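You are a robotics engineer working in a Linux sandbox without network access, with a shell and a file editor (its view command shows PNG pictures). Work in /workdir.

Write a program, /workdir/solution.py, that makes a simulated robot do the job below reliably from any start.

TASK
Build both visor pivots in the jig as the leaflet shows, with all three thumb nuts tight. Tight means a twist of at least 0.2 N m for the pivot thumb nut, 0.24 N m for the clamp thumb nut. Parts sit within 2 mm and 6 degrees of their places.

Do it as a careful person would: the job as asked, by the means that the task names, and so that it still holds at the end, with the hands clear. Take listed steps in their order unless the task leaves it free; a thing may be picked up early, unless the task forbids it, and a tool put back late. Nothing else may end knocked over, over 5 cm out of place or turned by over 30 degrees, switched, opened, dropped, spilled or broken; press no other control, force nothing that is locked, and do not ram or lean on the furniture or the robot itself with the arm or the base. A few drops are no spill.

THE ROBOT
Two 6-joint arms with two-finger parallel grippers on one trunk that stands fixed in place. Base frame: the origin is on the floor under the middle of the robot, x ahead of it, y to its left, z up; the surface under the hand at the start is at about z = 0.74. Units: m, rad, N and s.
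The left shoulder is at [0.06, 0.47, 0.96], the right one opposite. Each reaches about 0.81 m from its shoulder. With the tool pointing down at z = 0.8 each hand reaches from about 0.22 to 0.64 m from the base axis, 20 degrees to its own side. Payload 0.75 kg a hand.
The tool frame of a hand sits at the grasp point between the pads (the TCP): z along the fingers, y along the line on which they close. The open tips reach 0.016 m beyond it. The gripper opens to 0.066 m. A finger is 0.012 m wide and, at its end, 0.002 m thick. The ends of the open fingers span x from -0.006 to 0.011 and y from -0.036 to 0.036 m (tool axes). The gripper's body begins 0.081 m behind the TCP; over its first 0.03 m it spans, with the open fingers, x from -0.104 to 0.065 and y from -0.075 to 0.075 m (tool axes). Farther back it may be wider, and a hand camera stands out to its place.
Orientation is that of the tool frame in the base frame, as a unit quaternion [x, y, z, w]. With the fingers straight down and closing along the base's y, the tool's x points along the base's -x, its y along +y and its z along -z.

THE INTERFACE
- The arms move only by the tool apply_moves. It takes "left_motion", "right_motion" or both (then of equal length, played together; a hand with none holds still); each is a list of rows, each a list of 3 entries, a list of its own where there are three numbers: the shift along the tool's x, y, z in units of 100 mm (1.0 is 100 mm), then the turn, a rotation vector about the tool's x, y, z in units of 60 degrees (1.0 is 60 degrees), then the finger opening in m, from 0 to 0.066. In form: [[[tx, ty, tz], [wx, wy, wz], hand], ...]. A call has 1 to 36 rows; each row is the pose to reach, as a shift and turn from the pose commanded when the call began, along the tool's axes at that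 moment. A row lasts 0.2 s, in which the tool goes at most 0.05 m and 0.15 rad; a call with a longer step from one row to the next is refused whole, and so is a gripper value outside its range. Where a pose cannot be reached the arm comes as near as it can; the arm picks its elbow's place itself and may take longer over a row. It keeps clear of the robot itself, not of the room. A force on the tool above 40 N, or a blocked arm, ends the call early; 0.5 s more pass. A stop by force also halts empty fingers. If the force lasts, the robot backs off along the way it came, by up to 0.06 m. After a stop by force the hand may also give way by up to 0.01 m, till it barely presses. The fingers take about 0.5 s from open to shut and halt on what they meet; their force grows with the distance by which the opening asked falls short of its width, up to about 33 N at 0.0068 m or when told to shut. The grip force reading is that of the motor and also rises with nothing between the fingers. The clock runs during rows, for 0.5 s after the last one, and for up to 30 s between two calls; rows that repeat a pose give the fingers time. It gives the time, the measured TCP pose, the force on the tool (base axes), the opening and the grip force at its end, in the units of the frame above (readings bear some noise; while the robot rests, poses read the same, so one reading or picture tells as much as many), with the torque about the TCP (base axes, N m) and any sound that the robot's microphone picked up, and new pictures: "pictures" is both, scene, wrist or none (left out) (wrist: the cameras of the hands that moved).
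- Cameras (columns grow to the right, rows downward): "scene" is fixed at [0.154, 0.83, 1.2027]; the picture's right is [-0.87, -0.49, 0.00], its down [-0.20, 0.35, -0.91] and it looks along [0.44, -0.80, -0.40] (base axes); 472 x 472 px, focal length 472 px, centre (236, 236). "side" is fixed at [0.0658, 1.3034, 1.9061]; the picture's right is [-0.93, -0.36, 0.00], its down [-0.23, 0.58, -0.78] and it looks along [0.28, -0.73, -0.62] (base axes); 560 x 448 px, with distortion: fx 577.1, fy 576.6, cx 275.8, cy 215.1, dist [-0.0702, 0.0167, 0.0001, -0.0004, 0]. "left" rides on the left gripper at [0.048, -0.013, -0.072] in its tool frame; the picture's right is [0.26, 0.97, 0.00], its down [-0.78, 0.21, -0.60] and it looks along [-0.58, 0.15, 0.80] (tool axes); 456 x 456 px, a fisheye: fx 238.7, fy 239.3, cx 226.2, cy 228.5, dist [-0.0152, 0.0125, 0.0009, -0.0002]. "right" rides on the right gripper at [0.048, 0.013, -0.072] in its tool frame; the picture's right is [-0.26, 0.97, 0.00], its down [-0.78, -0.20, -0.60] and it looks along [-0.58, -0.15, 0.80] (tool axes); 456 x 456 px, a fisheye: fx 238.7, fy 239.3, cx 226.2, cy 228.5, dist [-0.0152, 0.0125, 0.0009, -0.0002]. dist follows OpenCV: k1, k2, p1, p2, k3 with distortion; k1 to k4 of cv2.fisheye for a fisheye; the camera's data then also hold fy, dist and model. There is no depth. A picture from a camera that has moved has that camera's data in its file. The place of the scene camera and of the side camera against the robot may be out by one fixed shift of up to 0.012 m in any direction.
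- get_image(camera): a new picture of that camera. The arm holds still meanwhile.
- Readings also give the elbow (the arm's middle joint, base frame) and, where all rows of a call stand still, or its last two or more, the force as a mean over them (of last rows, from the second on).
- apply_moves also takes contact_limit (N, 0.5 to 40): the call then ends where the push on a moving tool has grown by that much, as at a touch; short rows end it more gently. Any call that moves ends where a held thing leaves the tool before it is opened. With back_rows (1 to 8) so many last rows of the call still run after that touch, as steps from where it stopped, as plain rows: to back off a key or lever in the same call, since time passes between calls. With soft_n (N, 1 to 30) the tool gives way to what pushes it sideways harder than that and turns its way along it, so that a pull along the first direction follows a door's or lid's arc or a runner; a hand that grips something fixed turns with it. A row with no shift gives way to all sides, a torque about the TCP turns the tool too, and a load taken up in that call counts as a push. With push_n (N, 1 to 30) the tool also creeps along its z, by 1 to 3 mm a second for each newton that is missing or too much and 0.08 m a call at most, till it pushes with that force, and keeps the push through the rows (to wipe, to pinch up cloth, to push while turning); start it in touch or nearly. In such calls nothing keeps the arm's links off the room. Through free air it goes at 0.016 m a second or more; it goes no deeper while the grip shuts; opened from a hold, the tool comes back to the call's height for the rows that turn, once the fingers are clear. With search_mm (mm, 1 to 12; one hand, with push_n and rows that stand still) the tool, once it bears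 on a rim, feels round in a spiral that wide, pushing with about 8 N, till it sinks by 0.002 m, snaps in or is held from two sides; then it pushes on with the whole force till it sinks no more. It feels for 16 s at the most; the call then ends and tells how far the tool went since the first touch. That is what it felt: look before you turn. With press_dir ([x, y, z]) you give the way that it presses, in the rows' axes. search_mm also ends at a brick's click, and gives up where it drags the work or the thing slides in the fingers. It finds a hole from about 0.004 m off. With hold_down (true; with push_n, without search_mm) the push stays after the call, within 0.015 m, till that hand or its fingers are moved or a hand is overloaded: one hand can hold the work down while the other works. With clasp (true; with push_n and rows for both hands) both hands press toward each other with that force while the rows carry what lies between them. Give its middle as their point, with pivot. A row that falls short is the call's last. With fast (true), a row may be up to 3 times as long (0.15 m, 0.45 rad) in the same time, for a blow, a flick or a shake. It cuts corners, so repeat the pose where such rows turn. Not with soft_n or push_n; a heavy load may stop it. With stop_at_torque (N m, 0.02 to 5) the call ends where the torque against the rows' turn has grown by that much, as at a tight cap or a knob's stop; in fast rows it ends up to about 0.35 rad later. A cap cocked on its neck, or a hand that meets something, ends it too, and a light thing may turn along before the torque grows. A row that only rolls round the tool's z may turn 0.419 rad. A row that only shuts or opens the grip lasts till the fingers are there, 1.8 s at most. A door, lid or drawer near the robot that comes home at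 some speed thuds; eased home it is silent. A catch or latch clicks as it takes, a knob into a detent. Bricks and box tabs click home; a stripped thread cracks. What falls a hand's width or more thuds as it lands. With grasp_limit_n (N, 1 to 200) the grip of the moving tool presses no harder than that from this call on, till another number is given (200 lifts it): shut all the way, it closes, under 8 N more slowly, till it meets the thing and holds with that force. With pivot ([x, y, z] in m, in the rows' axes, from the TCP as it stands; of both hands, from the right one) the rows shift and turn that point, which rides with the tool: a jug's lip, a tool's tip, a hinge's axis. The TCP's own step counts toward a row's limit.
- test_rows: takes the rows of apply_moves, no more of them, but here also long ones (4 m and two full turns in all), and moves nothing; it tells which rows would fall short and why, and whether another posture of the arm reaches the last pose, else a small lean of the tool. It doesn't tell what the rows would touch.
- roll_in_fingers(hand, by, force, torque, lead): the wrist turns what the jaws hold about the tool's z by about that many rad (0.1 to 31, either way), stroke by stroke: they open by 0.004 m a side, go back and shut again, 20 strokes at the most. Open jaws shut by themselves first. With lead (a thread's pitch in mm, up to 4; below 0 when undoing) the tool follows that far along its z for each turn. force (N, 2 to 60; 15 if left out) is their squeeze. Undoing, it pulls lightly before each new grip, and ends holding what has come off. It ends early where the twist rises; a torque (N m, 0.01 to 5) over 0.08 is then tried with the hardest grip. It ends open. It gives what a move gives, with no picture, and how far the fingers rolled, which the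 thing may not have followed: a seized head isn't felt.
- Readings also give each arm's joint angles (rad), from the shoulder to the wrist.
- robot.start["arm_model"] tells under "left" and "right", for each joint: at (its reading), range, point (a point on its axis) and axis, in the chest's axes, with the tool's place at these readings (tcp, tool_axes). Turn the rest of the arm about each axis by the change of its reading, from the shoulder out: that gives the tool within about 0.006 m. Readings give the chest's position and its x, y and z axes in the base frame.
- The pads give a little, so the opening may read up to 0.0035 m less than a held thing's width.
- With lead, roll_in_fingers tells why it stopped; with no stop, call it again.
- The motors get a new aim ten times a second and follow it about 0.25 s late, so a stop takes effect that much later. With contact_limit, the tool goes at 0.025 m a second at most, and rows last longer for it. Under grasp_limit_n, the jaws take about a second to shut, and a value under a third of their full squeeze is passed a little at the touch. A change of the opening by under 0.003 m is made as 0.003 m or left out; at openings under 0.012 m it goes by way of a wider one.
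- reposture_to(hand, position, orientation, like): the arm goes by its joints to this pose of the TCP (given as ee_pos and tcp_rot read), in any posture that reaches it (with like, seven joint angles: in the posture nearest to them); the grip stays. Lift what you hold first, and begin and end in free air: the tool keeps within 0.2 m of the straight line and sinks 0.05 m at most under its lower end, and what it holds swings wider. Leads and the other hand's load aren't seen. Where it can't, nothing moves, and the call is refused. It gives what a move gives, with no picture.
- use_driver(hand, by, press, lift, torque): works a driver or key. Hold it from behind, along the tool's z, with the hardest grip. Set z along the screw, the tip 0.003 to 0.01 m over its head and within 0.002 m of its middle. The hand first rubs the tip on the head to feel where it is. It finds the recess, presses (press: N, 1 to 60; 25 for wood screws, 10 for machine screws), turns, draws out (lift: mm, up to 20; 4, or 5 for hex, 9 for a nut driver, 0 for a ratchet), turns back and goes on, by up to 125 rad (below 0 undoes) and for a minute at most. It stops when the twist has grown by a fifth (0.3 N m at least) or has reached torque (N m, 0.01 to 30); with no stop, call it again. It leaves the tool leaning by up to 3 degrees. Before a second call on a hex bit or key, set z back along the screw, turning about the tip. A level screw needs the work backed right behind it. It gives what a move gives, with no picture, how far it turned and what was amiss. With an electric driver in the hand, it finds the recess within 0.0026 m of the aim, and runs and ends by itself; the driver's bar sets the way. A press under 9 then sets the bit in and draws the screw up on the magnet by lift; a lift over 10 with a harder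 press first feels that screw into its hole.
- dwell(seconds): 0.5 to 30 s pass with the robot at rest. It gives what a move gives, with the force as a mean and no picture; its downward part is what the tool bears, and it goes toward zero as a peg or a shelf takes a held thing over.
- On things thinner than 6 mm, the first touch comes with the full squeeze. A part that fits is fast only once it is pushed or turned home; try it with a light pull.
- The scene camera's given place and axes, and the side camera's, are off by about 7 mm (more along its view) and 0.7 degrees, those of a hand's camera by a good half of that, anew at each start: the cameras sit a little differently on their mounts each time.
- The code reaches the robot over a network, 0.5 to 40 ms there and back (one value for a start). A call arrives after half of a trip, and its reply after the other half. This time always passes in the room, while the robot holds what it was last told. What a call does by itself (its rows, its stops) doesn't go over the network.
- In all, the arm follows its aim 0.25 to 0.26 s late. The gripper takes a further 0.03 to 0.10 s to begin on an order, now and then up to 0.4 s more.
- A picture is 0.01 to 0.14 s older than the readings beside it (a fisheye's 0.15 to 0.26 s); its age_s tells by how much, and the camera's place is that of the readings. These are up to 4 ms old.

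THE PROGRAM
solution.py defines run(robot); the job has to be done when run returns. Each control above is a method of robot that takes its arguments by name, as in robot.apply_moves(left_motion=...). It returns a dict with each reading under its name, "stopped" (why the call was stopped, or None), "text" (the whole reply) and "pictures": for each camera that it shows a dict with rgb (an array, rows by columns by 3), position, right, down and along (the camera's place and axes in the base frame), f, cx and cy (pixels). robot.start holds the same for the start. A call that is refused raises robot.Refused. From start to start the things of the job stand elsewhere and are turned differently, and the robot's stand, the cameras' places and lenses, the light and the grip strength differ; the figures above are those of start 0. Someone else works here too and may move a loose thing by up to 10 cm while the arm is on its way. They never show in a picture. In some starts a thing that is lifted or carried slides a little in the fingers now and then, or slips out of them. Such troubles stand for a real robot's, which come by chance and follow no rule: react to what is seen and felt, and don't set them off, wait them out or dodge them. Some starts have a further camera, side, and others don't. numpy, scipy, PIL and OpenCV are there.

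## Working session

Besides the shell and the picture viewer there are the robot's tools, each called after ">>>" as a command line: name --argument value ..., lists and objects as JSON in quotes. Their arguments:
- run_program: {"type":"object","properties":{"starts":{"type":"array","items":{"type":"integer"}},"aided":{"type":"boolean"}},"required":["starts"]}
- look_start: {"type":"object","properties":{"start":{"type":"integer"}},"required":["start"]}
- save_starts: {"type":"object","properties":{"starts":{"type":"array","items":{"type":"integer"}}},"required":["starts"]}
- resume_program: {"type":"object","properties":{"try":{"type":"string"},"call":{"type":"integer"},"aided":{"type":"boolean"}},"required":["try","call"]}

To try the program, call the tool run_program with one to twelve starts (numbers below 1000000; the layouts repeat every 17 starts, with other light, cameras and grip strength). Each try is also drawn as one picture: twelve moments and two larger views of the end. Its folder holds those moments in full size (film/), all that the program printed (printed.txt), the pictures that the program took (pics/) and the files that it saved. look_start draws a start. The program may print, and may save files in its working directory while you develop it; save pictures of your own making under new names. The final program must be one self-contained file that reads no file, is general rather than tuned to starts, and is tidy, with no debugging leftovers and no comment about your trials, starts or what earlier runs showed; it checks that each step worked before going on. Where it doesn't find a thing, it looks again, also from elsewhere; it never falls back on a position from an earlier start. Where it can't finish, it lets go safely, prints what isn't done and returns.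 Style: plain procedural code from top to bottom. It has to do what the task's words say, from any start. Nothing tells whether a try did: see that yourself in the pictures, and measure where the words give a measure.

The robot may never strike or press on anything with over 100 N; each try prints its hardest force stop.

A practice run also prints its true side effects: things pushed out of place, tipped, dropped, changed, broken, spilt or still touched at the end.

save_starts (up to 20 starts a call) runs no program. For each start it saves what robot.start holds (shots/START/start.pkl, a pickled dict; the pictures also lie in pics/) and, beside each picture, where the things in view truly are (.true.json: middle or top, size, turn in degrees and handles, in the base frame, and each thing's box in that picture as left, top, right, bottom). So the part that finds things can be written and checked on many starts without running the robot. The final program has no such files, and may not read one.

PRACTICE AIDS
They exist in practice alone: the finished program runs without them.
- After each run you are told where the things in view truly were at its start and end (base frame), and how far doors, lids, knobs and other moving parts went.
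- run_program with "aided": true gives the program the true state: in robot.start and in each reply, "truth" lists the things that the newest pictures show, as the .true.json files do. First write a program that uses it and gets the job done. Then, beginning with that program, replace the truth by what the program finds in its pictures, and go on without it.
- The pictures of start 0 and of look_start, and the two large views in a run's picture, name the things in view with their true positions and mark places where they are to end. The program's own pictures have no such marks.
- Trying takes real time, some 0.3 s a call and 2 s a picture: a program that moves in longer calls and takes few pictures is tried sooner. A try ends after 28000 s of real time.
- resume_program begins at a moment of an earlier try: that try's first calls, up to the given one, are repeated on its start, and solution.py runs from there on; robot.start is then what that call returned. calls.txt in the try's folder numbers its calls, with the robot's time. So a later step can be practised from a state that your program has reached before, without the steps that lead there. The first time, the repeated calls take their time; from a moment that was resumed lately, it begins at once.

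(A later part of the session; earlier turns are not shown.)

>>> run_program --starts '[68,72,75,61,62,70,73,63,64,66,60,65]' --aided true

```text
start 68: the program ran to its end; ended at 1490 s after 659 calls; force stops 0; side effects: none; picture: runs/028_start68/film.png
truly, at the start (base frame, m): pivot jig middle [0.505, -0.012, 0.761], turned -24.0 degrees; back plate middle [0.421, 0.226, 0.766], turned 151.0 degrees; ratchet wheel middle [0.538, 0.171, 0.749], turned 94.0 degrees; pawl middle [0.606, 0.204, 0.752], turned -171.0 degrees; buffer middle [0.353, 0.33, 0.744], turned -162.0 degrees; release catch middle [0.475, 0.405, 0.756], turned -106.0 degrees; pivot cover middle [0.591, 0.415, 0.752], turned 154.0 degrees; back plate middle [0.415, -0.255, 0.766], turned -88.0 degrees; ratchet wheel middle [0.508, -0.212, 0.752], turned 160.0 degrees; pawl middle [0.623, -0.327, 0.75], turned -1.0 degrees; buffer middle [0.428, -0.169, 0.744], turned 65.0 degrees; release catch middle [0.342, -0.415, 0.748], turned 85.0 degrees; pivot cover middle [0.601, -0.22, 0.752], turned -154.0 degrees; pivot thumb nut middle [0.574, 0.302, 0.753], turned 87.0 degrees; pivot thumb nut middle [0.541, -0.316, 0.753], turned 155.0 degrees; clamp thumb nut middle [0.453, -0.396, 0.756], turned -89.0 degrees
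truly, at the end (base frame, m): pivot jig middle [0.397, -0.043, 0.761], turned -49.0 degrees; back plate middle [0.356, 0.004, 0.778], turned 131.0 degrees; ratchet wheel middle [0.564, 0.128, 0.744], turned 64.0 degrees; pawl middle [0.661, 0.192, 0.752], turned -159.0 degrees; buffer middle [0.353, 0.33, 0.744], turned -162.0 degrees; release catch middle [0.493, 0.362, 0.756], turned -92.0 degrees; pivot cover middle [0.604, 0.395, 0.752], turned 166.0 degrees; back plate middle [0.438, -0.089, 0.778], turned -49.0 degrees; ratchet wheel middle [0.508, -0.212, 0.752], turned 160.0 degrees; pawl middle [0.467, -0.099, 0.772], turned -52.0 degrees; buffer middle [0.428, -0.169, 0.744], turned 65.0 degrees; release catch middle [0.342, -0.415, 0.748], turned 85.0 degrees; pivot cover middle [0.601, -0.22, 0.752], turned -154.0 degrees; pivot thumb nut middle [0.611, 0.282, 0.753], turned 99.0 degrees; pivot thumb nut middle [0.541, -0.316, 0.753], turned 155.0 degrees; clamp thumb nut middle [0.397, -0.043, 0.775], turned -90.0 degrees
Mishap: the pawl cannot be taken
Mishap: the pawl cannot be taken
Mishap: the pawl cannot be taken
Mishap: the pawl cannot be taken
Not done: pawl 1, buffer 1, buffer 2, catch 2, catch 1, wheel 1, wheel 2, cover 2, cover 1, nut 1, nut 2

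start 72: the program ran to its end; ended at 2164 s after 1238 calls; force stops 0; side effects: none; picture: runs/028_start72/film.png
truly, at the start (base frame, m): pivot jig middle [0.507, 0.035, 0.761], turned -13.0 degrees; back plate middle [0.425, 0.263, 0.766], turned 90.0 degrees; ratchet wheel middle [0.505, 0.213, 0.752], turned 88.0 degrees; pawl middle [0.607, 0.313, 0.752], turned 130.0 degrees; buffer middle [0.417, 0.4, 0.752], turned 76.0 degrees; release catch middle [0.367, 0.364, 0.753], turned -126.0 degrees; pivot cover middle [0.616, 0.176, 0.751], turned 69.0 degrees; back plate middle [0.36, -0.275, 0.766], turned 113.0 degrees; ratchet wheel middle [0.499, -0.31, 0.752], turned 157.0 degrees; pawl middle [0.433, -0.212, 0.752], turned -5.0 degrees; buffer middle [0.408, -0.436, 0.744], turned 69.0 degrees; release catch middle [0.474, -0.411, 0.756], turned 175.0 degrees; pivot cover middle [0.565, -0.23, 0.752], turned -85.0 degrees; pivot thumb nut middle [0.543, 0.381, 0.753], turned -74.0 degrees; pivot thumb nut middle [0.446, -0.31, 0.753], turned -172.0 degrees; clamp thumb nut middle [0.55, -0.39, 0.756], turned -87.0 degrees
truly, at the end (base frame, m): pivot jig middle [0.382, -0.042, 0.761], turned -80.0 degrees; back plate middle [0.371, 0.02, 0.778], turned 99.0 degrees; ratchet wheel middle [0.372, 0.011, 0.772], turned 37.0 degrees; pawl middle [0.351, 0.043, 0.772], turned 101.0 degrees; buffer middle [0.365, 0.043, 0.772], turned 106.0 degrees; release catch middle [0.38, 0.064, 0.775], turned 101.0 degrees; pivot cover middle [0.37, 0.029, 0.781], turned 99.0 degrees; back plate middle [0.393, -0.103, 0.778], turned -81.0 degrees; ratchet wheel middle [0.392, -0.095, 0.772], turned -119.0 degrees; pawl middle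 [0.411, -0.126, 0.772], turned -74.0 degrees; buffer middle [0.399, -0.126, 0.772], turned 141.0 degrees; release catch middle [0.384, -0.147, 0.775], turned -78.0 degrees; pivot cover middle [0.395, -0.113, 0.781], turned -81.0 degrees; pivot thumb nut middle [0.372, 0.012, 0.79], turned -122.0 degrees; pivot thumb nut middle [0.392, -0.095, 0.79], turned -145.0 degrees; clamp thumb nut middle [0.382, -0.042, 0.775], turned -59.0 degrees
The clamp nut is tight, but may work loose.
Mishap: the pawl is not where it seemed to be
Both pivots are built and all three nuts are tight.

start 75: the program ran to its end; ended at 2546 s after 1225 calls; force stops 3, the hardest at 40 N; side effects: none; picture: runs/028_start75/film.png
truly, at the start (base frame, m): pivot jig middle [0.464, 0.109, 0.761], turned 149.0 degrees; back plate middle [0.44, 0.474, 0.766], turned -122.0 degrees; ratchet wheel middle [0.565, 0.457, 0.752], turned -79.0 degrees; pawl middle [0.293, 0.242, 0.744], turned 122.0 degrees; buffer middle [0.346, 0.482, 0.752], turned -116.0 degrees; release catch middle [0.585, 0.341, 0.754], turned 6.0 degrees; pivot cover middle [0.557, 0.288, 0.752], turned 178.0 degrees; back plate middle [0.316, -0.227, 0.766], turned -89.0 degrees; ratchet wheel middle [0.381, -0.251, 0.752], turned -1.0 degrees; pawl middle [0.392, -0.298, 0.752], turned 147.0 degrees; buffer middle [0.306, -0.342, 0.744], turned 126.0 degrees; release catch middle [0.434, -0.358, 0.756], turned 103.0 degrees; pivot cover middle [0.542, -0.213, 0.752], turned 145.0 degrees; pivot thumb nut middle [0.4, 0.387, 0.753], turned 78.0 degrees; pivot thumb nut middle [0.463, -0.178, 0.753], turned 92.0 degrees; clamp thumb nut middle [0.588, -0.335, 0.751], turned 34.0 degrees
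truly, at the end (base frame, m): pivot jig middle [0.386, 0.029, 0.761], turned -136.0 degrees; back plate middle [0.43, 0.072, 0.778], turned 44.0 degrees; ratchet wheel middle [0.424, 0.066, 0.772], turned 146.0 degrees; pawl middle [0.438, 0.101, 0.772], turned 44.0 degrees; buffer middle [0.446, 0.09, 0.772], turned -160.0 degrees; release catch middle [0.472, 0.089, 0.775], turned 46.0 degrees; pivot cover middle [0.378, 0.167, 0.744], turned 45.0 degrees; back plate middle [0.341, -0.015, 0.778], turned -136.0 degrees; ratchet wheel middle [0.347, -0.009, 0.772], turned 13.0 degrees; pawl middle [0.333, -0.044, 0.772], turned -137.0 degrees; buffer middle [0.325, -0.033, 0.772], turned -95.0 degrees; release catch middle [0.3, -0.032, 0.775], turned -135.0 degrees; pivot cover middle [0.542, -0.213, 0.752], turned 145.0 degrees; pivot thumb nut middle [0.4, 0.387, 0.753], turned 78.0 degrees; pivot thumb nut middle [0.463, -0.178, 0.753], turned 92.0 degrees; clamp thumb nut middle [0.386, 0.029, 0.775], turned 73.0 degrees
Mishap: the jig does not come within reach
Mishap: the pawl is not where it seemed to be
Mishap: the jig is not where it should be
Mishap: the cover does not go onto its pin
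Mishap: the cover does not go onto its pin
Mishap: the cover does not go onto its pin
Mishap: the cover does not go onto its pin
Not done: cover 2, cover 1, nut 1, nut 2

start 61: the program ran to its end; ended at 1817 s after 869 calls; force stops 3, the hardest at 44 N; side effects: none; picture: runs/028_start61/film.png
truly, at the start (base frame, m): pivot jig middle [0.42, 0.074, 0.761], turned 176.0 degrees; back plate middle [0.342, 0.511, 0.766], turned -54.0 degrees; ratchet wheel middle [0.589, 0.46, 0.744], turned 20.0 degrees; pawl middle [0.334, 0.324, 0.746], turned 167.0 degrees; buffer middle [0.358, 0.37, 0.752], turned 128.0 degrees; release catch middle [0.457, 0.582, 0.756], turned -132.0 degrees; pivot cover middle [0.479, 0.328, 0.75], turned -145.0 degrees; back plate middle [0.386, -0.082, 0.766], turned 84.0 degrees; ratchet wheel middle [0.449, -0.077, 0.752], turned -91.0 degrees; pawl middle [0.376, -0.195, 0.752], turned 101.0 degrees; buffer middle [0.543, -0.272, 0.752], turned 2.0 degrees; release catch middle [0.309, -0.293, 0.752], turned 47.0 degrees; pivot cover middle [0.557, -0.191, 0.752], turned -159.0 degrees; pivot thumb nut middle [0.57, 0.562, 0.745], turned -154.0 degrees; pivot thumb nut middle [0.312, -0.19, 0.751], turned 168.0 degrees; clamp thumb nut middle [0.557, -0.025, 0.753], turned -101.0 degrees
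truly, at the end (base frame, m): pivot jig middle [0.395, 0.124, 0.761], turned 173.0 degrees; back plate middle [0.334, 0.132, 0.778], turned 173.0 degrees; ratchet wheel middle [0.342, 0.132, 0.772], turned 11.0 degrees; pawl middle [0.485, 0.129, 0.772], turned -11.0 degrees; buffer middle [0.31, 0.133, 0.772], turned 49.0 degrees; release catch middle [0.295, 0.153, 0.775], turned 172.0 degrees; pivot cover middle [0.325, 0.134, 0.781], turned 173.0 degrees; back plate middle [0.457, 0.116, 0.778], turned -7.0 degrees; ratchet wheel middle [0.449, 0.117, 0.772], turned 134.0 degrees; pawl middle [0.307, 0.12, 0.772], turned 172.0 degrees; release catch middle [0.496, 0.096, 0.775], turned -7.0 degrees; pivot cover middle [0.467, 0.115, 0.781], turned -7.0 degrees; pivot thumb nut middle [0.334, 0.128, 0.798], turned -76.0 degrees; pivot thumb nut middle [0.312, -0.19, 0.751], turned 169.0 degrees; clamp thumb nut middle [0.395, 0.124, 0.775], turned -158.0 degrees; grey parts board middle [0.428, 0.457, 0.744], turned -89.0 degrees
Mishap: the wheel is not where it seemed to be
Mishap: the nut is not on its stud
Mishap: the nut is not where it seemed to be
Mishap: the nut is not where it seemed to be
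Mishap: the nut is not where it seemed to be
Not done: nut 1, nut 2

start 62: the program ran to its end; ended at 2064 s after 1065 calls; force stops 0; side effects: none; picture: runs/028_start62/film.png
truly, at the start (base frame, m): pivot jig middle [0.513, 0.084, 0.761], turned -163.0 degrees; back plate middle [0.381, 0.355, 0.766], turned -106.0 degrees; ratchet wheel middle [0.611, 0.544, 0.752], turned -41.0 degrees; pawl middle [0.341, 0.504, 0.744], turned 92.0 degrees; buffer middle [0.528, 0.526, 0.752], turned 96.0 degrees; release catch middle [0.489, 0.401, 0.756], turned 30.0 degrees; pivot cover middle [0.596, 0.45, 0.752], turned 168.0 degrees; back plate middle [0.379, -0.083, 0.766], turned -126.0 degrees; ratchet wheel middle [0.474, -0.073, 0.752], turned -124.0 degrees; pawl middle [0.469, -0.168, 0.752], turned 166.0 degrees; buffer middle [0.538, -0.028, 0.744], turned -79.0 degrees; release catch middle [0.376, -0.222, 0.756], turned 115.0 degrees; pivot cover middle [0.562, -0.106, 0.752], turned -91.0 degrees; pivot thumb nut middle [0.522, 0.574, 0.753], turned 86.0 degrees; pivot thumb nut middle [0.563, -0.196, 0.753], turned -89.0 degrees; clamp thumb nut middle [0.528, -0.257, 0.756], turned -106.0 degrees
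truly, at the end (base frame, m): pivot jig middle [0.424, 0.165, 0.761], turned -171.0 degrees; back plate middle [0.485, 0.175, 0.778], turned 8.0 degrees; ratchet wheel middle [0.477, 0.174, 0.772], turned -34.0 degrees; pawl middle [0.509, 0.194, 0.772], turned 8.0 degrees; release catch middle [0.318, 0.166, 0.775], turned -172.0 degrees; pivot cover middle [0.495, 0.176, 0.781], turned 8.0 degrees; back plate middle [0.362, 0.156, 0.778], turned -172.0 degrees; ratchet wheel middle [0.371, 0.157, 0.772], turned -58.0 degrees; pawl middle [0.339, 0.136, 0.772], turned -175.0 degrees; buffer middle [0.339, 0.151, 0.772], turned 159.0 degrees; release catch middle [0.529, 0.165, 0.775], turned 10.0 degrees; pivot cover middle [0.353, 0.155, 0.781], turned -172.0 degrees; pivot thumb nut middle [0.477, 0.174, 0.79], turned 24.0 degrees; pivot thumb nut middle [0.37, 0.157, 0.79], turned -159.0 degrees; clamp thumb nut middle [0.424, 0.165, 0.775], turned -108.0 degrees; grey parts board middle [0.49, 0.455, 0.744], turned -90.0 degrees
Mishap: the buffer cannot be taken
Both pivots are built and all three nuts are tight.

start 70: the program ran to its end; ended at 1859 s after 977 calls; force stops 0; side effects: none; picture: runs/028_start70/film.png
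truly, at the start (base frame, m): pivot jig middle [0.481, 0.202, 0.761], turned -156.0 degrees; back plate middle [0.333, 0.404, 0.766], turned 9.0 degrees; ratchet wheel middle [0.544, 0.578, 0.752], turned 143.0 degrees; pawl middle [0.406, 0.516, 0.752], turned 139.0 degrees; buffer middle [0.588, 0.392, 0.744], turned -140.0 degrees; release catch middle [0.318, 0.542, 0.756], turned -55.0 degrees; pivot cover middle [0.455, 0.434, 0.752], turned -68.0 degrees; back plate middle [0.337, -0.093, 0.766], turned -87.0 degrees; ratchet wheel middle [0.307, -0.198, 0.744], turned 93.0 degrees; pawl middle [0.379, -0.19, 0.752], turned 25.0 degrees; buffer middle [0.478, -0.268, 0.752], turned 78.0 degrees; release catch middle [0.353, -0.254, 0.756], turned -32.0 degrees; pivot cover middle [0.53, -0.1, 0.752], turned -91.0 degrees; pivot thumb nut middle [0.571, 0.489, 0.751], turned 117.0 degrees; pivot thumb nut middle [0.531, -0.19, 0.753], turned -89.0 degrees; clamp thumb nut middle [0.439, -0.025, 0.754], turned -8.0 degrees
truly, at the end (base frame, m): pivot jig middle [0.481, 0.202, 0.761], turned -157.0 degrees; back plate middle [0.538, 0.227, 0.778], turned 23.0 degrees; ratchet wheel middle [0.531, 0.224, 0.772], turned -31.0 degrees; pawl middle [0.556, 0.251, 0.772], turned 27.0 degrees; buffer middle [0.559, 0.238, 0.772], turned 179.0 degrees; release catch middle [0.583, 0.229, 0.775], turned 25.0 degrees; pivot cover middle [0.547, 0.23, 0.781], turned 23.0 degrees; back plate middle [0.424, 0.178, 0.778], turned -157.0 degrees; ratchet wheel middle [0.432, 0.181, 0.772], turned 176.0 degrees; pawl middle [0.407, 0.153, 0.772], turned -155.0 degrees; buffer middle [0.403, 0.167, 0.772], turned 116.0 degrees; release catch middle [0.38, 0.176,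 0.775], turned -157.0 degrees; pivot cover middle [0.415, 0.174, 0.781], turned -157.0 degrees; pivot thumb nut middle [0.531, 0.224, 0.79], turned 24.0 degrees; pivot thumb nut middle [0.432, 0.181, 0.79], turned 89.0 degrees; clamp thumb nut middle [0.481, 0.202, 0.775], turned -87.0 degrees
Mishap: the pawl is not where it seemed to be
Both pivots are built and all three nuts are tight.

start 73: the program ran to its end; ended at 2113 s after 1244 calls; force stops 7, the hardest at 43 N; side effects: none; picture: runs/028_start73/film.png
truly, at the start (base frame, m): pivot jig middle [0.531, -0.032, 0.761], turned -84.0 degrees; back plate middle [0.325, 0.203, 0.766], turned -144.0 degrees; ratchet wheel middle [0.494, 0.369, 0.752], turned 128.0 degrees; pawl middle [0.421, 0.235, 0.752], turned 109.0 degrees; buffer middle [0.322, 0.328, 0.752], turned 171.0 degrees; release catch middle [0.498, 0.285, 0.756], turned 74.0 degrees; pivot cover middle [0.549, 0.168, 0.752], turned -139.0 degrees; back plate middle [0.365, -0.305, 0.766], turned -88.0 degrees; ratchet wheel middle [0.445, -0.28, 0.752], turned -90.0 degrees; pawl middle [0.561, -0.392, 0.752], turned -54.0 degrees; buffer middle [0.3, -0.391, 0.744], turned -99.0 degrees; release catch middle [0.389, -0.484, 0.753], turned -19.0 degrees; pivot cover middle [0.52, -0.305, 0.752], turned -92.0 degrees; pivot thumb nut middle [0.353, 0.388, 0.745], turned -111.0 degrees; pivot thumb nut middle [0.382, -0.394, 0.753], turned 99.0 degrees; clamp thumb nut middle [0.304, -0.295, 0.753], turned 9.0 degrees
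truly, at the end (base frame, m): pivot jig middle [0.406, -0.023, 0.761], turned -87.0 degrees; back plate middle [0.403, 0.039, 0.778], turned 92.0 degrees; ratchet wheel middle [0.404, 0.031, 0.772], turned -157.0 degrees; pawl middle [0.386, 0.064, 0.772], turned 92.0 degrees; release catch middle [0.417, 0.082, 0.775], turned 93.0 degrees; pivot cover middle [0.402, 0.049, 0.781], turned 92.0 degrees; back plate middle [0.41, -0.085, 0.778], turned -87.0 degrees; ratchet wheel middle [0.409, -0.077, 0.772], turned -28.0 degrees; pawl middle [0.425, -0.11, 0.772], turned -81.0 degrees; buffer middle [0.412, -0.109, 0.772], turned -99.0 degrees; release catch middle [0.396, -0.128, 0.775], turned -85.0 degrees; pivot cover middle [0.41, -0.095, 0.781], turned -88.0 degrees; pivot thumb nut middle [0.403, 0.031, 0.79], turned -156.0 degrees; pivot thumb nut middle [0.409, -0.077, 0.79], turned 124.0 degrees; clamp thumb nut middle [0.406, -0.023, 0.775], turned 131.0 degrees; cream parts board middle [0.44, -0.355, 0.744], turned -90.0 degrees
The clamp nut is tight, but may work loose.
Both pivots are built and all three nuts are tight.

start 63: the program ran to its end; ended at 1854 s after 1015 calls; force stops 2, the hardest at 40 N; side effects: none; picture: runs/028_start63/film.png
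truly, at the start (base frame, m): pivot jig middle [0.428, -0.132, 0.761], turned 175.0 degrees; back plate middle [0.349, 0.137, 0.766], turned 175.0 degrees; ratchet wheel middle [0.296, 0.205, 0.744], turned 10.0 degrees; pawl middle [0.547, 0.388, 0.744], turned 151.0 degrees; buffer middle [0.29, 0.252, 0.744], turned -89.0 degrees; release catch middle [0.46, 0.265, 0.756], turned 85.0 degrees; pivot cover middle [0.511, 0.298, 0.752], turned -91.0 degrees; back plate middle [0.318, -0.301, 0.766], turned 139.0 degrees; ratchet wheel middle [0.42, -0.289, 0.752], turned -92.0 degrees; pawl middle [0.313, -0.391, 0.752], turned 5.0 degrees; buffer middle [0.319, -0.216, 0.744], turned -165.0 degrees; release catch middle [0.415, -0.44, 0.756], turned -5.0 degrees; pivot cover middle [0.537, -0.319, 0.752], turned -94.0 degrees; pivot thumb nut middle [0.411, 0.316, 0.753], turned 37.0 degrees; pivot thumb nut middle [0.419, -0.378, 0.753], turned -46.0 degrees; clamp thumb nut middle [0.32, -0.464, 0.756], turned 38.0 degrees
truly, at the end (base frame, m): pivot jig middle [0.428, -0.132, 0.761], turned 175.0 degrees; back plate middle [0.366, -0.126, 0.778], turned 175.0 degrees; ratchet wheel middle [0.374, -0.127, 0.772], turned -50.0 degrees; pawl middle [0.517, -0.124, 0.772], turned -9.0 degrees; release catch middle [0.326, -0.107, 0.775], turned 177.0 degrees; pivot cover middle [0.356, -0.126, 0.781], turned 174.0 degrees; back plate middle [0.49, -0.137, 0.778], turned -6.0 degrees; ratchet wheel middle [0.481, -0.137, 0.772], turned -128.0 degrees; pawl middle [0.339, -0.138, 0.772], turned -179.0 degrees; release catch middle [0.53, -0.158, 0.775], turned -7.0 degrees; pivot cover middle [0.5, -0.139, 0.781], turned -6.0 degrees; pivot thumb nut middle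 [0.374, -0.127, 0.791], turned 13.0 degrees; pivot thumb nut middle [0.482, -0.137, 0.79], turned -55.0 degrees; clamp thumb nut middle [0.428, -0.132, 0.775], turned 62.0 degrees; cream parts board middle [0.417, -0.363, 0.744], turned -92.0 degrees; grey parts board middle [0.436, 0.252, 0.744], turned -89.0 degrees
Mishap: the cover does not go onto its pin
Mishap: the nut does not sit in its place
Both pivots are built and all three nuts are tight.

start 64: the program ran to its end; ended at 1835 s after 1477 calls; force stops 0; side effects: none; picture: runs/028_start64/film.png
truly, at the start (base frame, m): pivot jig middle [0.425, 0.089, 0.761], turned 158.0 degrees; back plate middle [0.288, 0.293, 0.766], turned -107.0 degrees; ratchet wheel middle [0.277, 0.52, 0.752], turned -173.0 degrees; pawl middle [0.289, 0.448, 0.752], turned -177.0 degrees; buffer middle [0.517, 0.266, 0.744], turned 40.0 degrees; release catch middle [0.387, 0.434, 0.756], turned -9.0 degrees; pivot cover middle [0.524, 0.441, 0.751], turned -160.0 degrees; back plate middle [0.314, -0.169, 0.766], turned -94.0 degrees; ratchet wheel middle [0.396, -0.152, 0.752], turned -96.0 degrees; pawl middle [0.508, -0.151, 0.752], turned -156.0 degrees; buffer middle [0.319, -0.332, 0.752], turned 73.0 degrees; release catch middle [0.255, -0.342, 0.754], turned 83.0 degrees; pivot cover middle [0.466, -0.249, 0.752], turned 60.0 degrees; pivot thumb nut middle [0.307, 0.394, 0.753], turned -178.0 degrees; pivot thumb nut middle [0.289, -0.247, 0.753], turned -94.0 degrees; clamp thumb nut middle [0.386, -0.345, 0.756], turned 51.0 degrees
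truly, at the end (base frame, m): pivot jig middle [0.387, 0.131, 0.761], turned 157.0 degrees; back plate middle [0.33, 0.155, 0.777], turned 158.0 degrees; ratchet wheel middle [0.277, 0.52, 0.752], turned -173.0 degrees; pawl middle [0.289, 0.448, 0.752], turned -177.0 degrees; buffer middle [0.517, 0.266, 0.744], turned 40.0 degrees; release catch middle [0.387, 0.434, 0.756], turned -9.0 degrees; pivot cover middle [0.524, 0.441, 0.751], turned -160.0 degrees; back plate middle [0.444, 0.107, 0.777], turned -22.0 degrees; ratchet wheel middle [0.394, -0.152, 0.752], turned -95.0 degrees; pawl middle [0.505, -0.15, 0.752], turned -154.0 degrees; buffer middle [0.317, -0.332, 0.752], turned 74.0 degrees; release catch middle [0.254, -0.343, 0.754], turned 84.0 degrees; pivot cover middle [0.463, -0.249, 0.752], turned 60.0 degrees; pivot thumb nut middle [0.307, 0.394, 0.753], turned -178.0 degrees; pivot thumb nut middle [0.287, -0.247, 0.753], turned -93.0 degrees; clamp thumb nut middle [0.386, 0.131, 0.775], turned 99.0 degrees
Mishap: the clamp is not on its stud
Mishap: the clamp does not come tight
Mishap: the clamp does not come tight
Mishap: the clamp does not come tight
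Not done: clamp 1, pawl 2, pawl 1, buffer 1, buffer 2, catch 2, catch 1, wheel 1, wheel 2, cover 2, cover 1, nut 1, nut 2

start 66: the program ran to its end; ended at 1893 s after 1036 calls; force stops 0; side effects: none; picture: runs/028_start66/film.png
truly, at the start (base frame, m): pivot jig middle [0.484, 0.027, 0.761], turned 5.0 degrees; back plate middle [0.432, 0.376, 0.766], turned -46.0 degrees; ratchet wheel middle [0.58, 0.421, 0.744], turned 58.0 degrees; pawl middle [0.392, 0.283, 0.752], turned -136.0 degrees; buffer middle [0.428, 0.216, 0.744], turned 70.0 degrees; release catch middle [0.311, 0.483, 0.756], turned 135.0 degrees; pivot cover middle [0.505, 0.244, 0.75], turned -167.0 degrees; back plate middle [0.327, -0.204, 0.766], turned -102.0 degrees; ratchet wheel middle [0.449, -0.176, 0.752], turned -105.0 degrees; pawl middle [0.395, -0.272, 0.752], turned -18.0 degrees; buffer middle [0.33, -0.386, 0.744], turned 28.0 degrees; release catch middle [0.409, -0.397, 0.748], turned 78.0 degrees; pivot cover middle [0.534, -0.192, 0.752], turned -12.0 degrees; pivot thumb nut middle [0.368, 0.463, 0.753], turned -173.0 degrees; pivot thumb nut middle [0.523, -0.298, 0.753], turned 41.0 degrees; clamp thumb nut middle [0.508, -0.375, 0.756], turned -15.0 degrees
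truly, at the end (base frame, m): pivot jig middle [0.398, 0.121, 0.761], turned -1.0 degrees; back plate middle [0.336, 0.121, 0.778], turned 178.0 degrees; ratchet wheel middle [0.344, 0.121, 0.772], turned 57.0 degrees; pawl middle [0.487, 0.135, 0.772], turned -1.0 degrees; buffer middle [0.312, 0.12, 0.772], turned 10.0 degrees; release catch middle [0.294, 0.138, 0.775], turned 178.0 degrees; pivot cover middle [0.327, 0.122, 0.781], turned 178.0 degrees; back plate middle [0.461, 0.12, 0.778], turned -2.0 degrees; ratchet wheel middle [0.452, 0.12, 0.772], turned 104.0 degrees; pawl middle [0.31, 0.105, 0.772], turned 176.0 degrees; release catch middle [0.502, 0.103, 0.775], turned 0.0 degrees; pivot cover middle [0.47, 0.119, 0.781], turned -2.0 degrees; pivot thumb nut middle [0.344, 0.121, 0.79], turned 124.0 degrees; pivot thumb nut middle [0.453, 0.12, 0.79], turned 39.0 degrees; clamp thumb nut middle [0.398, 0.121, 0.775], turned -11.0 degrees; grey parts board middle [0.395, 0.37, 0.744], turned -89.0 degrees
Mishap: the buffer is not where it seemed to be
Both pivots are built and all three nuts are tight.

start 60: the program ran to its end; ended at 2026 s after 1110 calls; force stops 0; side effects: none; picture: runs/028_start60/film.png
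truly, at the start (base frame, m): pivot jig middle [0.46, 0.118, 0.761], turned -126.0 degrees; back plate middle [0.453, 0.326, 0.766], turned -166.0 degrees; ratchet wheel middle [0.49, 0.521, 0.752], turned 121.0 degrees; pawl middle [0.315, 0.294, 0.752], turned -18.0 degrees; buffer middle [0.304, 0.328, 0.744], turned -81.0 degrees; release catch middle [0.303, 0.442, 0.754], turned -154.0 degrees; pivot cover middle [0.583, 0.403, 0.749], turned -91.0 degrees; back plate middle [0.345, -0.116, 0.766], turned 156.0 degrees; ratchet wheel middle [0.383, -0.217, 0.752], turned 156.0 degrees; pawl middle [0.465, -0.237, 0.752], turned 46.0 degrees; buffer middle [0.476, -0.34, 0.744], turned 121.0 degrees; release catch middle [0.298, -0.208, 0.748], turned 89.0 degrees; pivot cover middle [0.534, -0.135, 0.752], turned 90.0 degrees; pivot thumb nut middle [0.311, 0.37, 0.752], turned 122.0 degrees; pivot thumb nut middle [0.537, -0.222, 0.753], turned -17.0 degrees; clamp thumb nut middle [0.433, -0.344, 0.748], turned 104.0 degrees
truly, at the end (base frame, m): pivot jig middle [0.46, 0.119, 0.761], turned -126.0 degrees; back plate middle [0.496, 0.169, 0.778], turned 54.0 degrees; ratchet wheel middle [0.491, 0.162, 0.772], turned -20.0 degrees; pawl middle [0.498, 0.199, 0.772], turned 52.0 degrees; buffer middle [0.508, 0.189, 0.772], turned -93.0 degrees; release catch middle [0.533, 0.193, 0.775], turned 54.0 degrees; pivot cover middle [0.501, 0.176, 0.781], turned 54.0 degrees; back plate middle [0.423, 0.068, 0.778], turned -126.0 degrees; ratchet wheel middle [0.428, 0.074, 0.772], turned -120.0 degrees; pawl middle [0.42, 0.038, 0.772], turned -122.0 degrees; release catch middle [0.386, 0.044, 0.775], turned -124.0 degrees; pivot cover middle [0.418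, 0.06, 0.781], turned -127.0 degrees; pivot thumb nut middle [0.491, 0.162, 0.79], turned -20.0 degrees; pivot thumb nut middle [0.428, 0.074, 0.79], turned -92.0 degrees; clamp thumb nut middle [0.46, 0.119, 0.775], turned 115.0 degrees; grey parts board middle [0.44, 0.405, 0.744], turned -90.0 degrees
The clamp nut is tight, but may work loose.
Both pivots are built and all three nuts are tight.

start 65: the program ran to its end; ended at 1825 s after 939 calls; force stops 0; side effects: none; picture: runs/028_start65/film.png
truly, at the start (base frame, m): pivot jig middle [0.473, 0.122, 0.761], turned 119.0 degrees; back plate middle [0.356, 0.385, 0.766], turned -135.0 degrees; ratchet wheel middle [0.427, 0.505, 0.752], turned -177.0 degrees; pawl middle [0.586, 0.518, 0.744], turned 3.0 degrees; buffer middle [0.414, 0.603, 0.744], turned 157.0 degrees; release catch middle [0.487, 0.322, 0.748], turned -174.0 degrees; pivot cover middle [0.52, 0.405, 0.752], turned 88.0 degrees; back plate middle [0.397, -0.161, 0.766], turned -166.0 degrees; ratchet wheel middle [0.423, -0.083, 0.752], turned -91.0 degrees; pawl middle [0.566, -0.192, 0.744], turned -87.0 degrees; buffer middle [0.519, -0.241, 0.752], turned 87.0 degrees; release catch middle [0.304, -0.251, 0.756], turned 37.0 degrees; pivot cover middle [0.497, -0.109, 0.752], turned -93.0 degrees; pivot thumb nut middle [0.587, 0.469, 0.745], turned -147.0 degrees; pivot thumb nut middle [0.496, -0.199, 0.753], turned -91.0 degrees; clamp thumb nut middle [0.475, -0.287, 0.753], turned -65.0 degrees
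truly, at the end (base frame, m): pivot jig middle [0.41, 0.173, 0.761], turned 120.0 degrees; back plate middle [0.378, 0.227, 0.778], turned 120.0 degrees; ratchet wheel middle [0.382, 0.22, 0.772], turned 123.0 degrees; pawl middle [0.351, 0.241, 0.772], turned 119.0 degrees; buffer middle [0.364, 0.246, 0.772], turned -177.0 degrees; release catch middle [0.371, 0.271, 0.775], turned 122.0 degrees; pivot cover middle [0.373, 0.235, 0.781], turned 120.0 degrees; back plate middle [0.44, 0.119, 0.778], turned -60.0 degrees; ratchet wheel middle [0.436, 0.126, 0.772], turned -75.0 degrees; pawl middle [0.468, 0.105, 0.772], turned -62.0 degrees; buffer middle [0.454, 0.1, 0.772], turned 178.0 degrees; release catch middle [0.447, 0.075, 0.775], turned -60.0 degrees; pivot cover middle [0.445, 0.111, 0.781], turned -60.0 degrees; pivot thumb nut middle [0.382, 0.22, 0.79], turned 143.0 degrees; pivot thumb nut middle [0.436, 0.126, 0.79], turned -80.0 degrees; clamp thumb nut middle [0.41, 0.173, 0.775], turned 88.0 degrees
Mishap: the buffer is not where it seemed to be
Both pivots are built and all three nuts are tight.
```

```bash
cd /workdir && cat > w/t_clamp.py <<'E'
import sys,re,glob
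for r in sorted(glob.glob('/workdir/runs/%s*'%sys.argv[1])):
    o=[];on=False;tw=[];y=None
    for l in open(r+'/dbg.txt'):
        if '=====' in l: on="'clamp'" in l
        if not on: continue
        if 'twist' in l and '>' not in l: tw.append(float(l.split()[4]));continue
        m=re.search(r'TRUE clamp 0 \[(.*)\]',l)
        if m:
            if tw: o.append('(%d:%.2f)'%(len(tw),max(tw)));tw=[]
            v=m[1].split();y=float(v[5])
            if float(v[2])<1: o.append('%d'%y)
        if 'WATCH' in l:
            if tw: o.append('(%d:%.2f)'%(len(tw),max(tw)));tw=[]
            o.append('W%s\n    '%l.split()[3])
        if 'BRISK' in l: p=l.split();o.append(('U' if p[3][0]=='-' else 'B')+'[%.1f,%s,%s]'%(float(p[4]),p[5],p[6]))
        if 'MISHAP' in l: o.append('MISHAP\n')
    print(r[-7:],' '.join(o)[:1100])
E
python w/t_clamp.py 028
```

```text
start60 122 67 (9:0.47) W1.66
     52 53 U[2.4,-0.1,30.3] 145 B[-1.7,-0.1,30.6] 33 (4:0.43) W0.67
     36 36 U[2.4,-0.1,30.3] 142 B[-1.6,-0.32,30.3] 34 (4:0.45) W0.65
     35 35 U[2.4,-0.07,30.3] 142 B[-1.7,-0.13,30.6] 34 (5:0.46) W5.42
     39 40 U[2.4,-0.12,30.3] 144 B[-1.7,-0.45,30.3] 33 (4:0.45) W5.94
     40 40 U[2.4,-0.11,30.3] 144 B[-1.8,-0.2,30.9] 34 (4:0.47) W6.52
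     42 43 U[2.4,-0.13,30.3] 145 B[-1.7,-0.29,30.3] 33 (6:0.44) 32
start61 91 30 (5:0.47) W-1.11
     29 29
start62 -67 -107 (16:0.39) -138 (2:0.42) W6.63
     -133 -132 U[2.4,-0.06,30.7] -25 B[-1.7,-0.22,30.4] -134 (10:0.48) W7.26
     -133 -132 U[2.4,-0.11,30.7] -25 B[-1.7,-0.29,30.7] -139 (3:0.43) W-6.95
     -131 -131
start63 -35 -111 (16:0.35) -128 (11:0.43) W-6.08
     -122 -122
start64 139 MISHAP
 101 165 (16:0.18) 118 (16:0.16) 73 (16:0.17) 27 (16:0.15) -18 (5:0.14) -28 23 (16:0.17) -22 (16:0.20) -68 (16:0.16) -108 (16:0.18) -152 (16:0.17) 163 (5:0.14) 149 -163 (16:0.17) 152 (5:0.12) 140 -166 -114 (16:0.19) -160 (16:0.18) 155 (16:0.20) 110 (5:0.13) 99 147 MISHAP
 (5:0.11) 132 -177 (16:0.19) 138 (5:0.14) 129 180 (16:0.19) 134 (5:0.14) 121 167 (5:0.15) 152 -163 (16:0.18) 152 (5:0.13) 138 -165 (16:0.18) 150 (16:0.18) 105 (16:0.16) 60 (5:0.15) 46 104 (16:0.17) 59 (16:0.17) 14 (16:0.21) -31 (5:0.12) -41 14 (16:0.19) -31 MISHAP
 (16:0.16) -76 -26 (5:0.11) -39 14 (16:0.15) -32 (16:0.16) -78 (5:0.13) -92 -43 (16:0.20) -89 (5:0.15) -103 -47 (16:0.16) -92 (16:0.18) -134 (16:0.17) -177 (16:0.20) 137 (16:0.18) 95 (16:0.19) 49 (16:0.19) 5 (5:0.13) -9 43 (16:0.20) -2 (5:0.10) -16 34 (16:0.17) -13 MISHAP

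start65 10 -32 (5:0.52) W0.02
     -33 -33
start66 46 -13 (16:0.41) -31 (5:0.43) W4.16
     -27 -27 U[2.4,-0.06,30.2] 80 B[-1.8,-0.07,30.4] -38 (8:0.47) W-6.55
     -29 -29
start68 -164 156 (7:0.48) W0.25
     139 139
start70 -47 -105 (12:0.44) W2.79
     -123 -123 U[2.4,-0.09,30.2] -22 B[-1.8,-0.18,30.4] -141 (7:0.55) W0.20
     -141 -141
start72 -97 -149 (16:0.37) -180 (16:0.41) W5.31
     -180 -179 U[-2.4,-0.13,30.4] -76 B[2.7,-0.19,29.0] 176 (5:0.42) W5.91
     -180 -179 U[-2.4,-0.08,30.4] -77 B[1.8,-0.27,30.4] -170 (16:0.41) -180 (2:0.45) W2.97
     -176 -176 U[-2.4,-0.08,30.4] -76 B[1.7,-0.2,28.7] 174 (5:0.45) W7.14
     -180 -179 U[-2.4,-0.13,30.4] -77 B[1.8,-0.28,30.7] -169 (12:0.43) W4.29
     -172 -172 U[-2.4,-0.14,30.4] -76 B[1.7,-0.28,28.7] 178 (3:0.47) W5.64
     -177 -177 U[-2.4,-0.1,30.4] -77 B[1.7,-0.31,29.0] 177 (3:0.43) 176
start73 91 38 (16:0.42) 21 (8:0.42) W3.88
     24 24 U[-2.4,-0.11,30.4] 112 B[1.9,-0.05,30.4] 21 (16:0.40) 18 (9:0.44) W4.31
     22 22 U[-2.4,-0.1,30.4] 110 B[1.9,0.02,0.0] 29 (16:0.40) 21 (9:0.50) W3.84
     24 24 U[-2.4,-0.14,30.4] 113 B[2.5,-0.18,30.4] 19 (11:0.43) W3.95
     23 23 U[-2.4,-0.12,30.2] 112 B[1.9,0.09,20.3] 24 (7:0.44) W3.23
     26 26 U[-2.4,-0.15,30.4] 112 B[1.9,0.06,21.4] 24 (10:0.41) 22 (8:0.48) W3.88
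     27 27 U[-2.4,-0.13,30.4] 112 B[1.9,-0.15,31.0] 20 (9:0.47) 18
start75 -88 -145 (6:0.47) W0.03
     -151 -151
```

```bash
cd /workdir && awk '/=====/{on=/clamp/} on' runs/028_start64/dbg.txt | grep -v -E "poise|work|twist" | head -70 | cut -c1-200; grep -c . runs/028_start64/calls.txt; grep -i -E "crack|sound|click|thud" runs/028_*/dbg.txt | head
```

```text
[126 298s] ===== ('clamp', 0)
[129 306s] examine clamp [ 383.4 -342.5  748.     0.     0. ] [748.6   0.5] True 0.7
[129 306s] lay aside right clamp grip [ 4.   0.  21.3  0.   0. ] to [282.5 -53.9 762.3   0.    0. ]
[132 311s] take right clamp [ 1.  -1.4  0.  -0.  -0.  -0. ] 0.77
[133 312s]    arrive [ 0.2  0.5  0.9  0.7 -2.1  4. ]
[134 314s]    in hand clamp [ 0.4 -0.3  0.1  1.1 -9.2  0. ] 0.57 0.71 gap 30.5
[141 328s] examine clamp [276.2 -53.4 740.   -0.    0. ] [738.6   3.8] True 0.68
[145 337s] take left clamp [-0.7 -0.1  0.   0.   0.1  0. ] 0.63
[146 338s]    arrive [  0.1  -2.2   2.9 -15.8  -4.5  -3. ]
[147 339s]    again  [-0.   1.2  2.6  8.7 -0.4  0.2]
[148 340s]    again  [ 0.1  0.3  0.   2.2 -2.9  0.8]
[149 342s]    in hand clamp [ 2.4  0.7  0.2 -1.3  8.4 -0. ] 0.37 0.75 gap 30.7
[153 347s]    in hand clamp [  1.    0.2   0.5   1.8 -50.5  -0. ] 0.49 0.77 gap 30.7
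[153 347s]    hover [   1.    -0.1   24.4   59.   -20.8 2357.6]
[155 352s]      sunk [ 1.  -0.6 -3.1] Fz 2.8
[157 354s]    in hand clamp [  0.5  -0.1   0.    1.3 -26.   -0. ] 0.59 0.76 gap 30.7
[157 354s]    peck 15.5 [0. 0.] [ 1.1 -0.5 -3.4] [  20.4  -12.9 2357. ] F [-3.   3.3  6.8] [ 1.8  5.3  5.1  1.5 -2.2  1.6]
[158 355s]    home [  -0.3   -0.2   12.    28.7  -13.1 2357.2] F [-3.3  2.5 16.5]
[163 362s]    placed clamp [ 0.   0.  12.1 -2.4  1.3  0. ] 0.24
[163 362s] TRUE clamp 0 [ 47.6 -48.2  -8.    0.    0.  139. ] 180
[163 362s]     stroke 11.5 False
[164 365s] MISHAP the clamp is not on its stud
[187 411s] jig at [385.  130.  740.  156.9   0. ]
[187 411s] found catch [ 251.2 -340.   752. ] 0.77
[187 411s] found catch [383.8 437.5 752. ] 0.74
[187 411s]   next catch 0.23
[187 411s] found pawl [282.5 450.  752. ] 0.74
[187 411s] found pawl [ 500.  -152.5  752. ] 0.73
[187 411s]   next pawl 0.06
[187 411s] found clamp [357.5 193.8 772. ] 0.66
[187 411s]   next clamp 0.14
[187 411s] found cover [ 462.5 -248.8  752. ] 0.85
[187 411s] found cover [520.  443.8 752. ] 0.84
[187 411s]   next cover 0.17
[187 411s] found buffer [ 316.2 -331.2  752. ] 0.69
[187 411s] found buffer [511.2 266.2 752. ] 0.59
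[187 411s]   next buffer 0.0
[187 411s]   next plate 0.13
[187 411s] found wheel [273.8 525.  752. ] 1.48
[187 411s] found wheel [ 392.5 -151.2  752. ] 1.2
[187 411s]   next wheel 0.64
[187 411s] found nut [305. 395. 752.] 1.56
[187 411s] found nut [ 286.2 -242.5  752. ] 1.28
[187 411s]   next nut 0.51
[187 411s] ===== ('clamp', 0)
[190 427s]    placed clamp [ 0.  -0.1  2.7  2.4  0.6 -0. ] 0.12
[192 432s] examine clamp [358.3 197.4 759.2   0.    0. ] [759.2   2.6] True 0.77
[192 432s] lay aside left clamp grip [ 3.5  2.  21.3 30.   0. ] to [378.  236.1 762.3  30.    0. ]
[195 439s] take left clamp [ 0.2 -1.9  0.   0.  -0.  -0. ] 0.71
[196 440s]    arrive [-0.8 -0.5  0.  -0.9  0.2  1.6]
[197 442s]    in hand clamp [  0.6   0.2   0.2  -0.1 -17.   -0. ] 0.65 0.72 gap 30.8
[204 455s] examine clamp [375.  236.2 740.   -0.    0. ] [736.9   2.4] True 0.8
[207 460s] take left clamp [ 0.  -0.7  0.   0.   0.1  0. ] 0.59
[208 461s]    arrive [ 1.4 -1.   1.  -5.1 -6.9 -5.9]
[209 462s]    again  [ 0.3  1.4 -0.6  1.6  3.2 -3.7]
[210 463s]    again  [ 0.8  1.  -0.4  1.4 -0.5  8.5]
[211 464s]    in hand clamp [-0.7  0.2 -0.  -1.7  9.  -0. ] 0.56 0.69 gap 30.8
[215 470s]    in hand clamp [-0.2  0.2  0.   2.7 -0.1  0. ] 0.59 0.69 gap 30.8
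[215 470s]    hover [  -0.4   -0.5   24.1   -1.5   -5.4 2359.9]
[218 477s]      sunk [ 0.   0.2 -1.9] Fz 6.5
[220 479s]    in hand clamp [-0.1 -0.   0.3 -0.  -8.4 -0. ] 0.59 0.69 gap 30.8
[220 479s]    peck 15.5 [0. 0.] [-0.  -0.1 -4.7] [   7.3   -2.5 2355.7] F [ 1.6 -2.7  4.6] [ 2.3  3.7  1.7  0.4 -0.3  1.1]
[221 481s]    home [   0.     0.     4.1    2.1   -2.2 2355.3] F [ 0.4 -0.8  3.3]
[226 488s]    placed clamp [ 0.   0.1  0.2 -2.6 -0.7  0. ] 0.61
[226 488s] TRUE clamp 0 [  0.   0.   0.   0.   0. 101.] 180
[226 488s]     stroke 0.2 False
[234 505s]    placed clamp [-0.1 -0.  -0.8  2.5 -6.4  0. ] 0.55
[234 505s] TRUE clamp 0 [ -0.4   0.9   0.    0.    0.  165. ] 180
[234 505s]     stroke 0 True
[258 527s]    placed clamp [-0.1 -0.   0.5  1.  -2.4 -0. ] 0.73
1477
```

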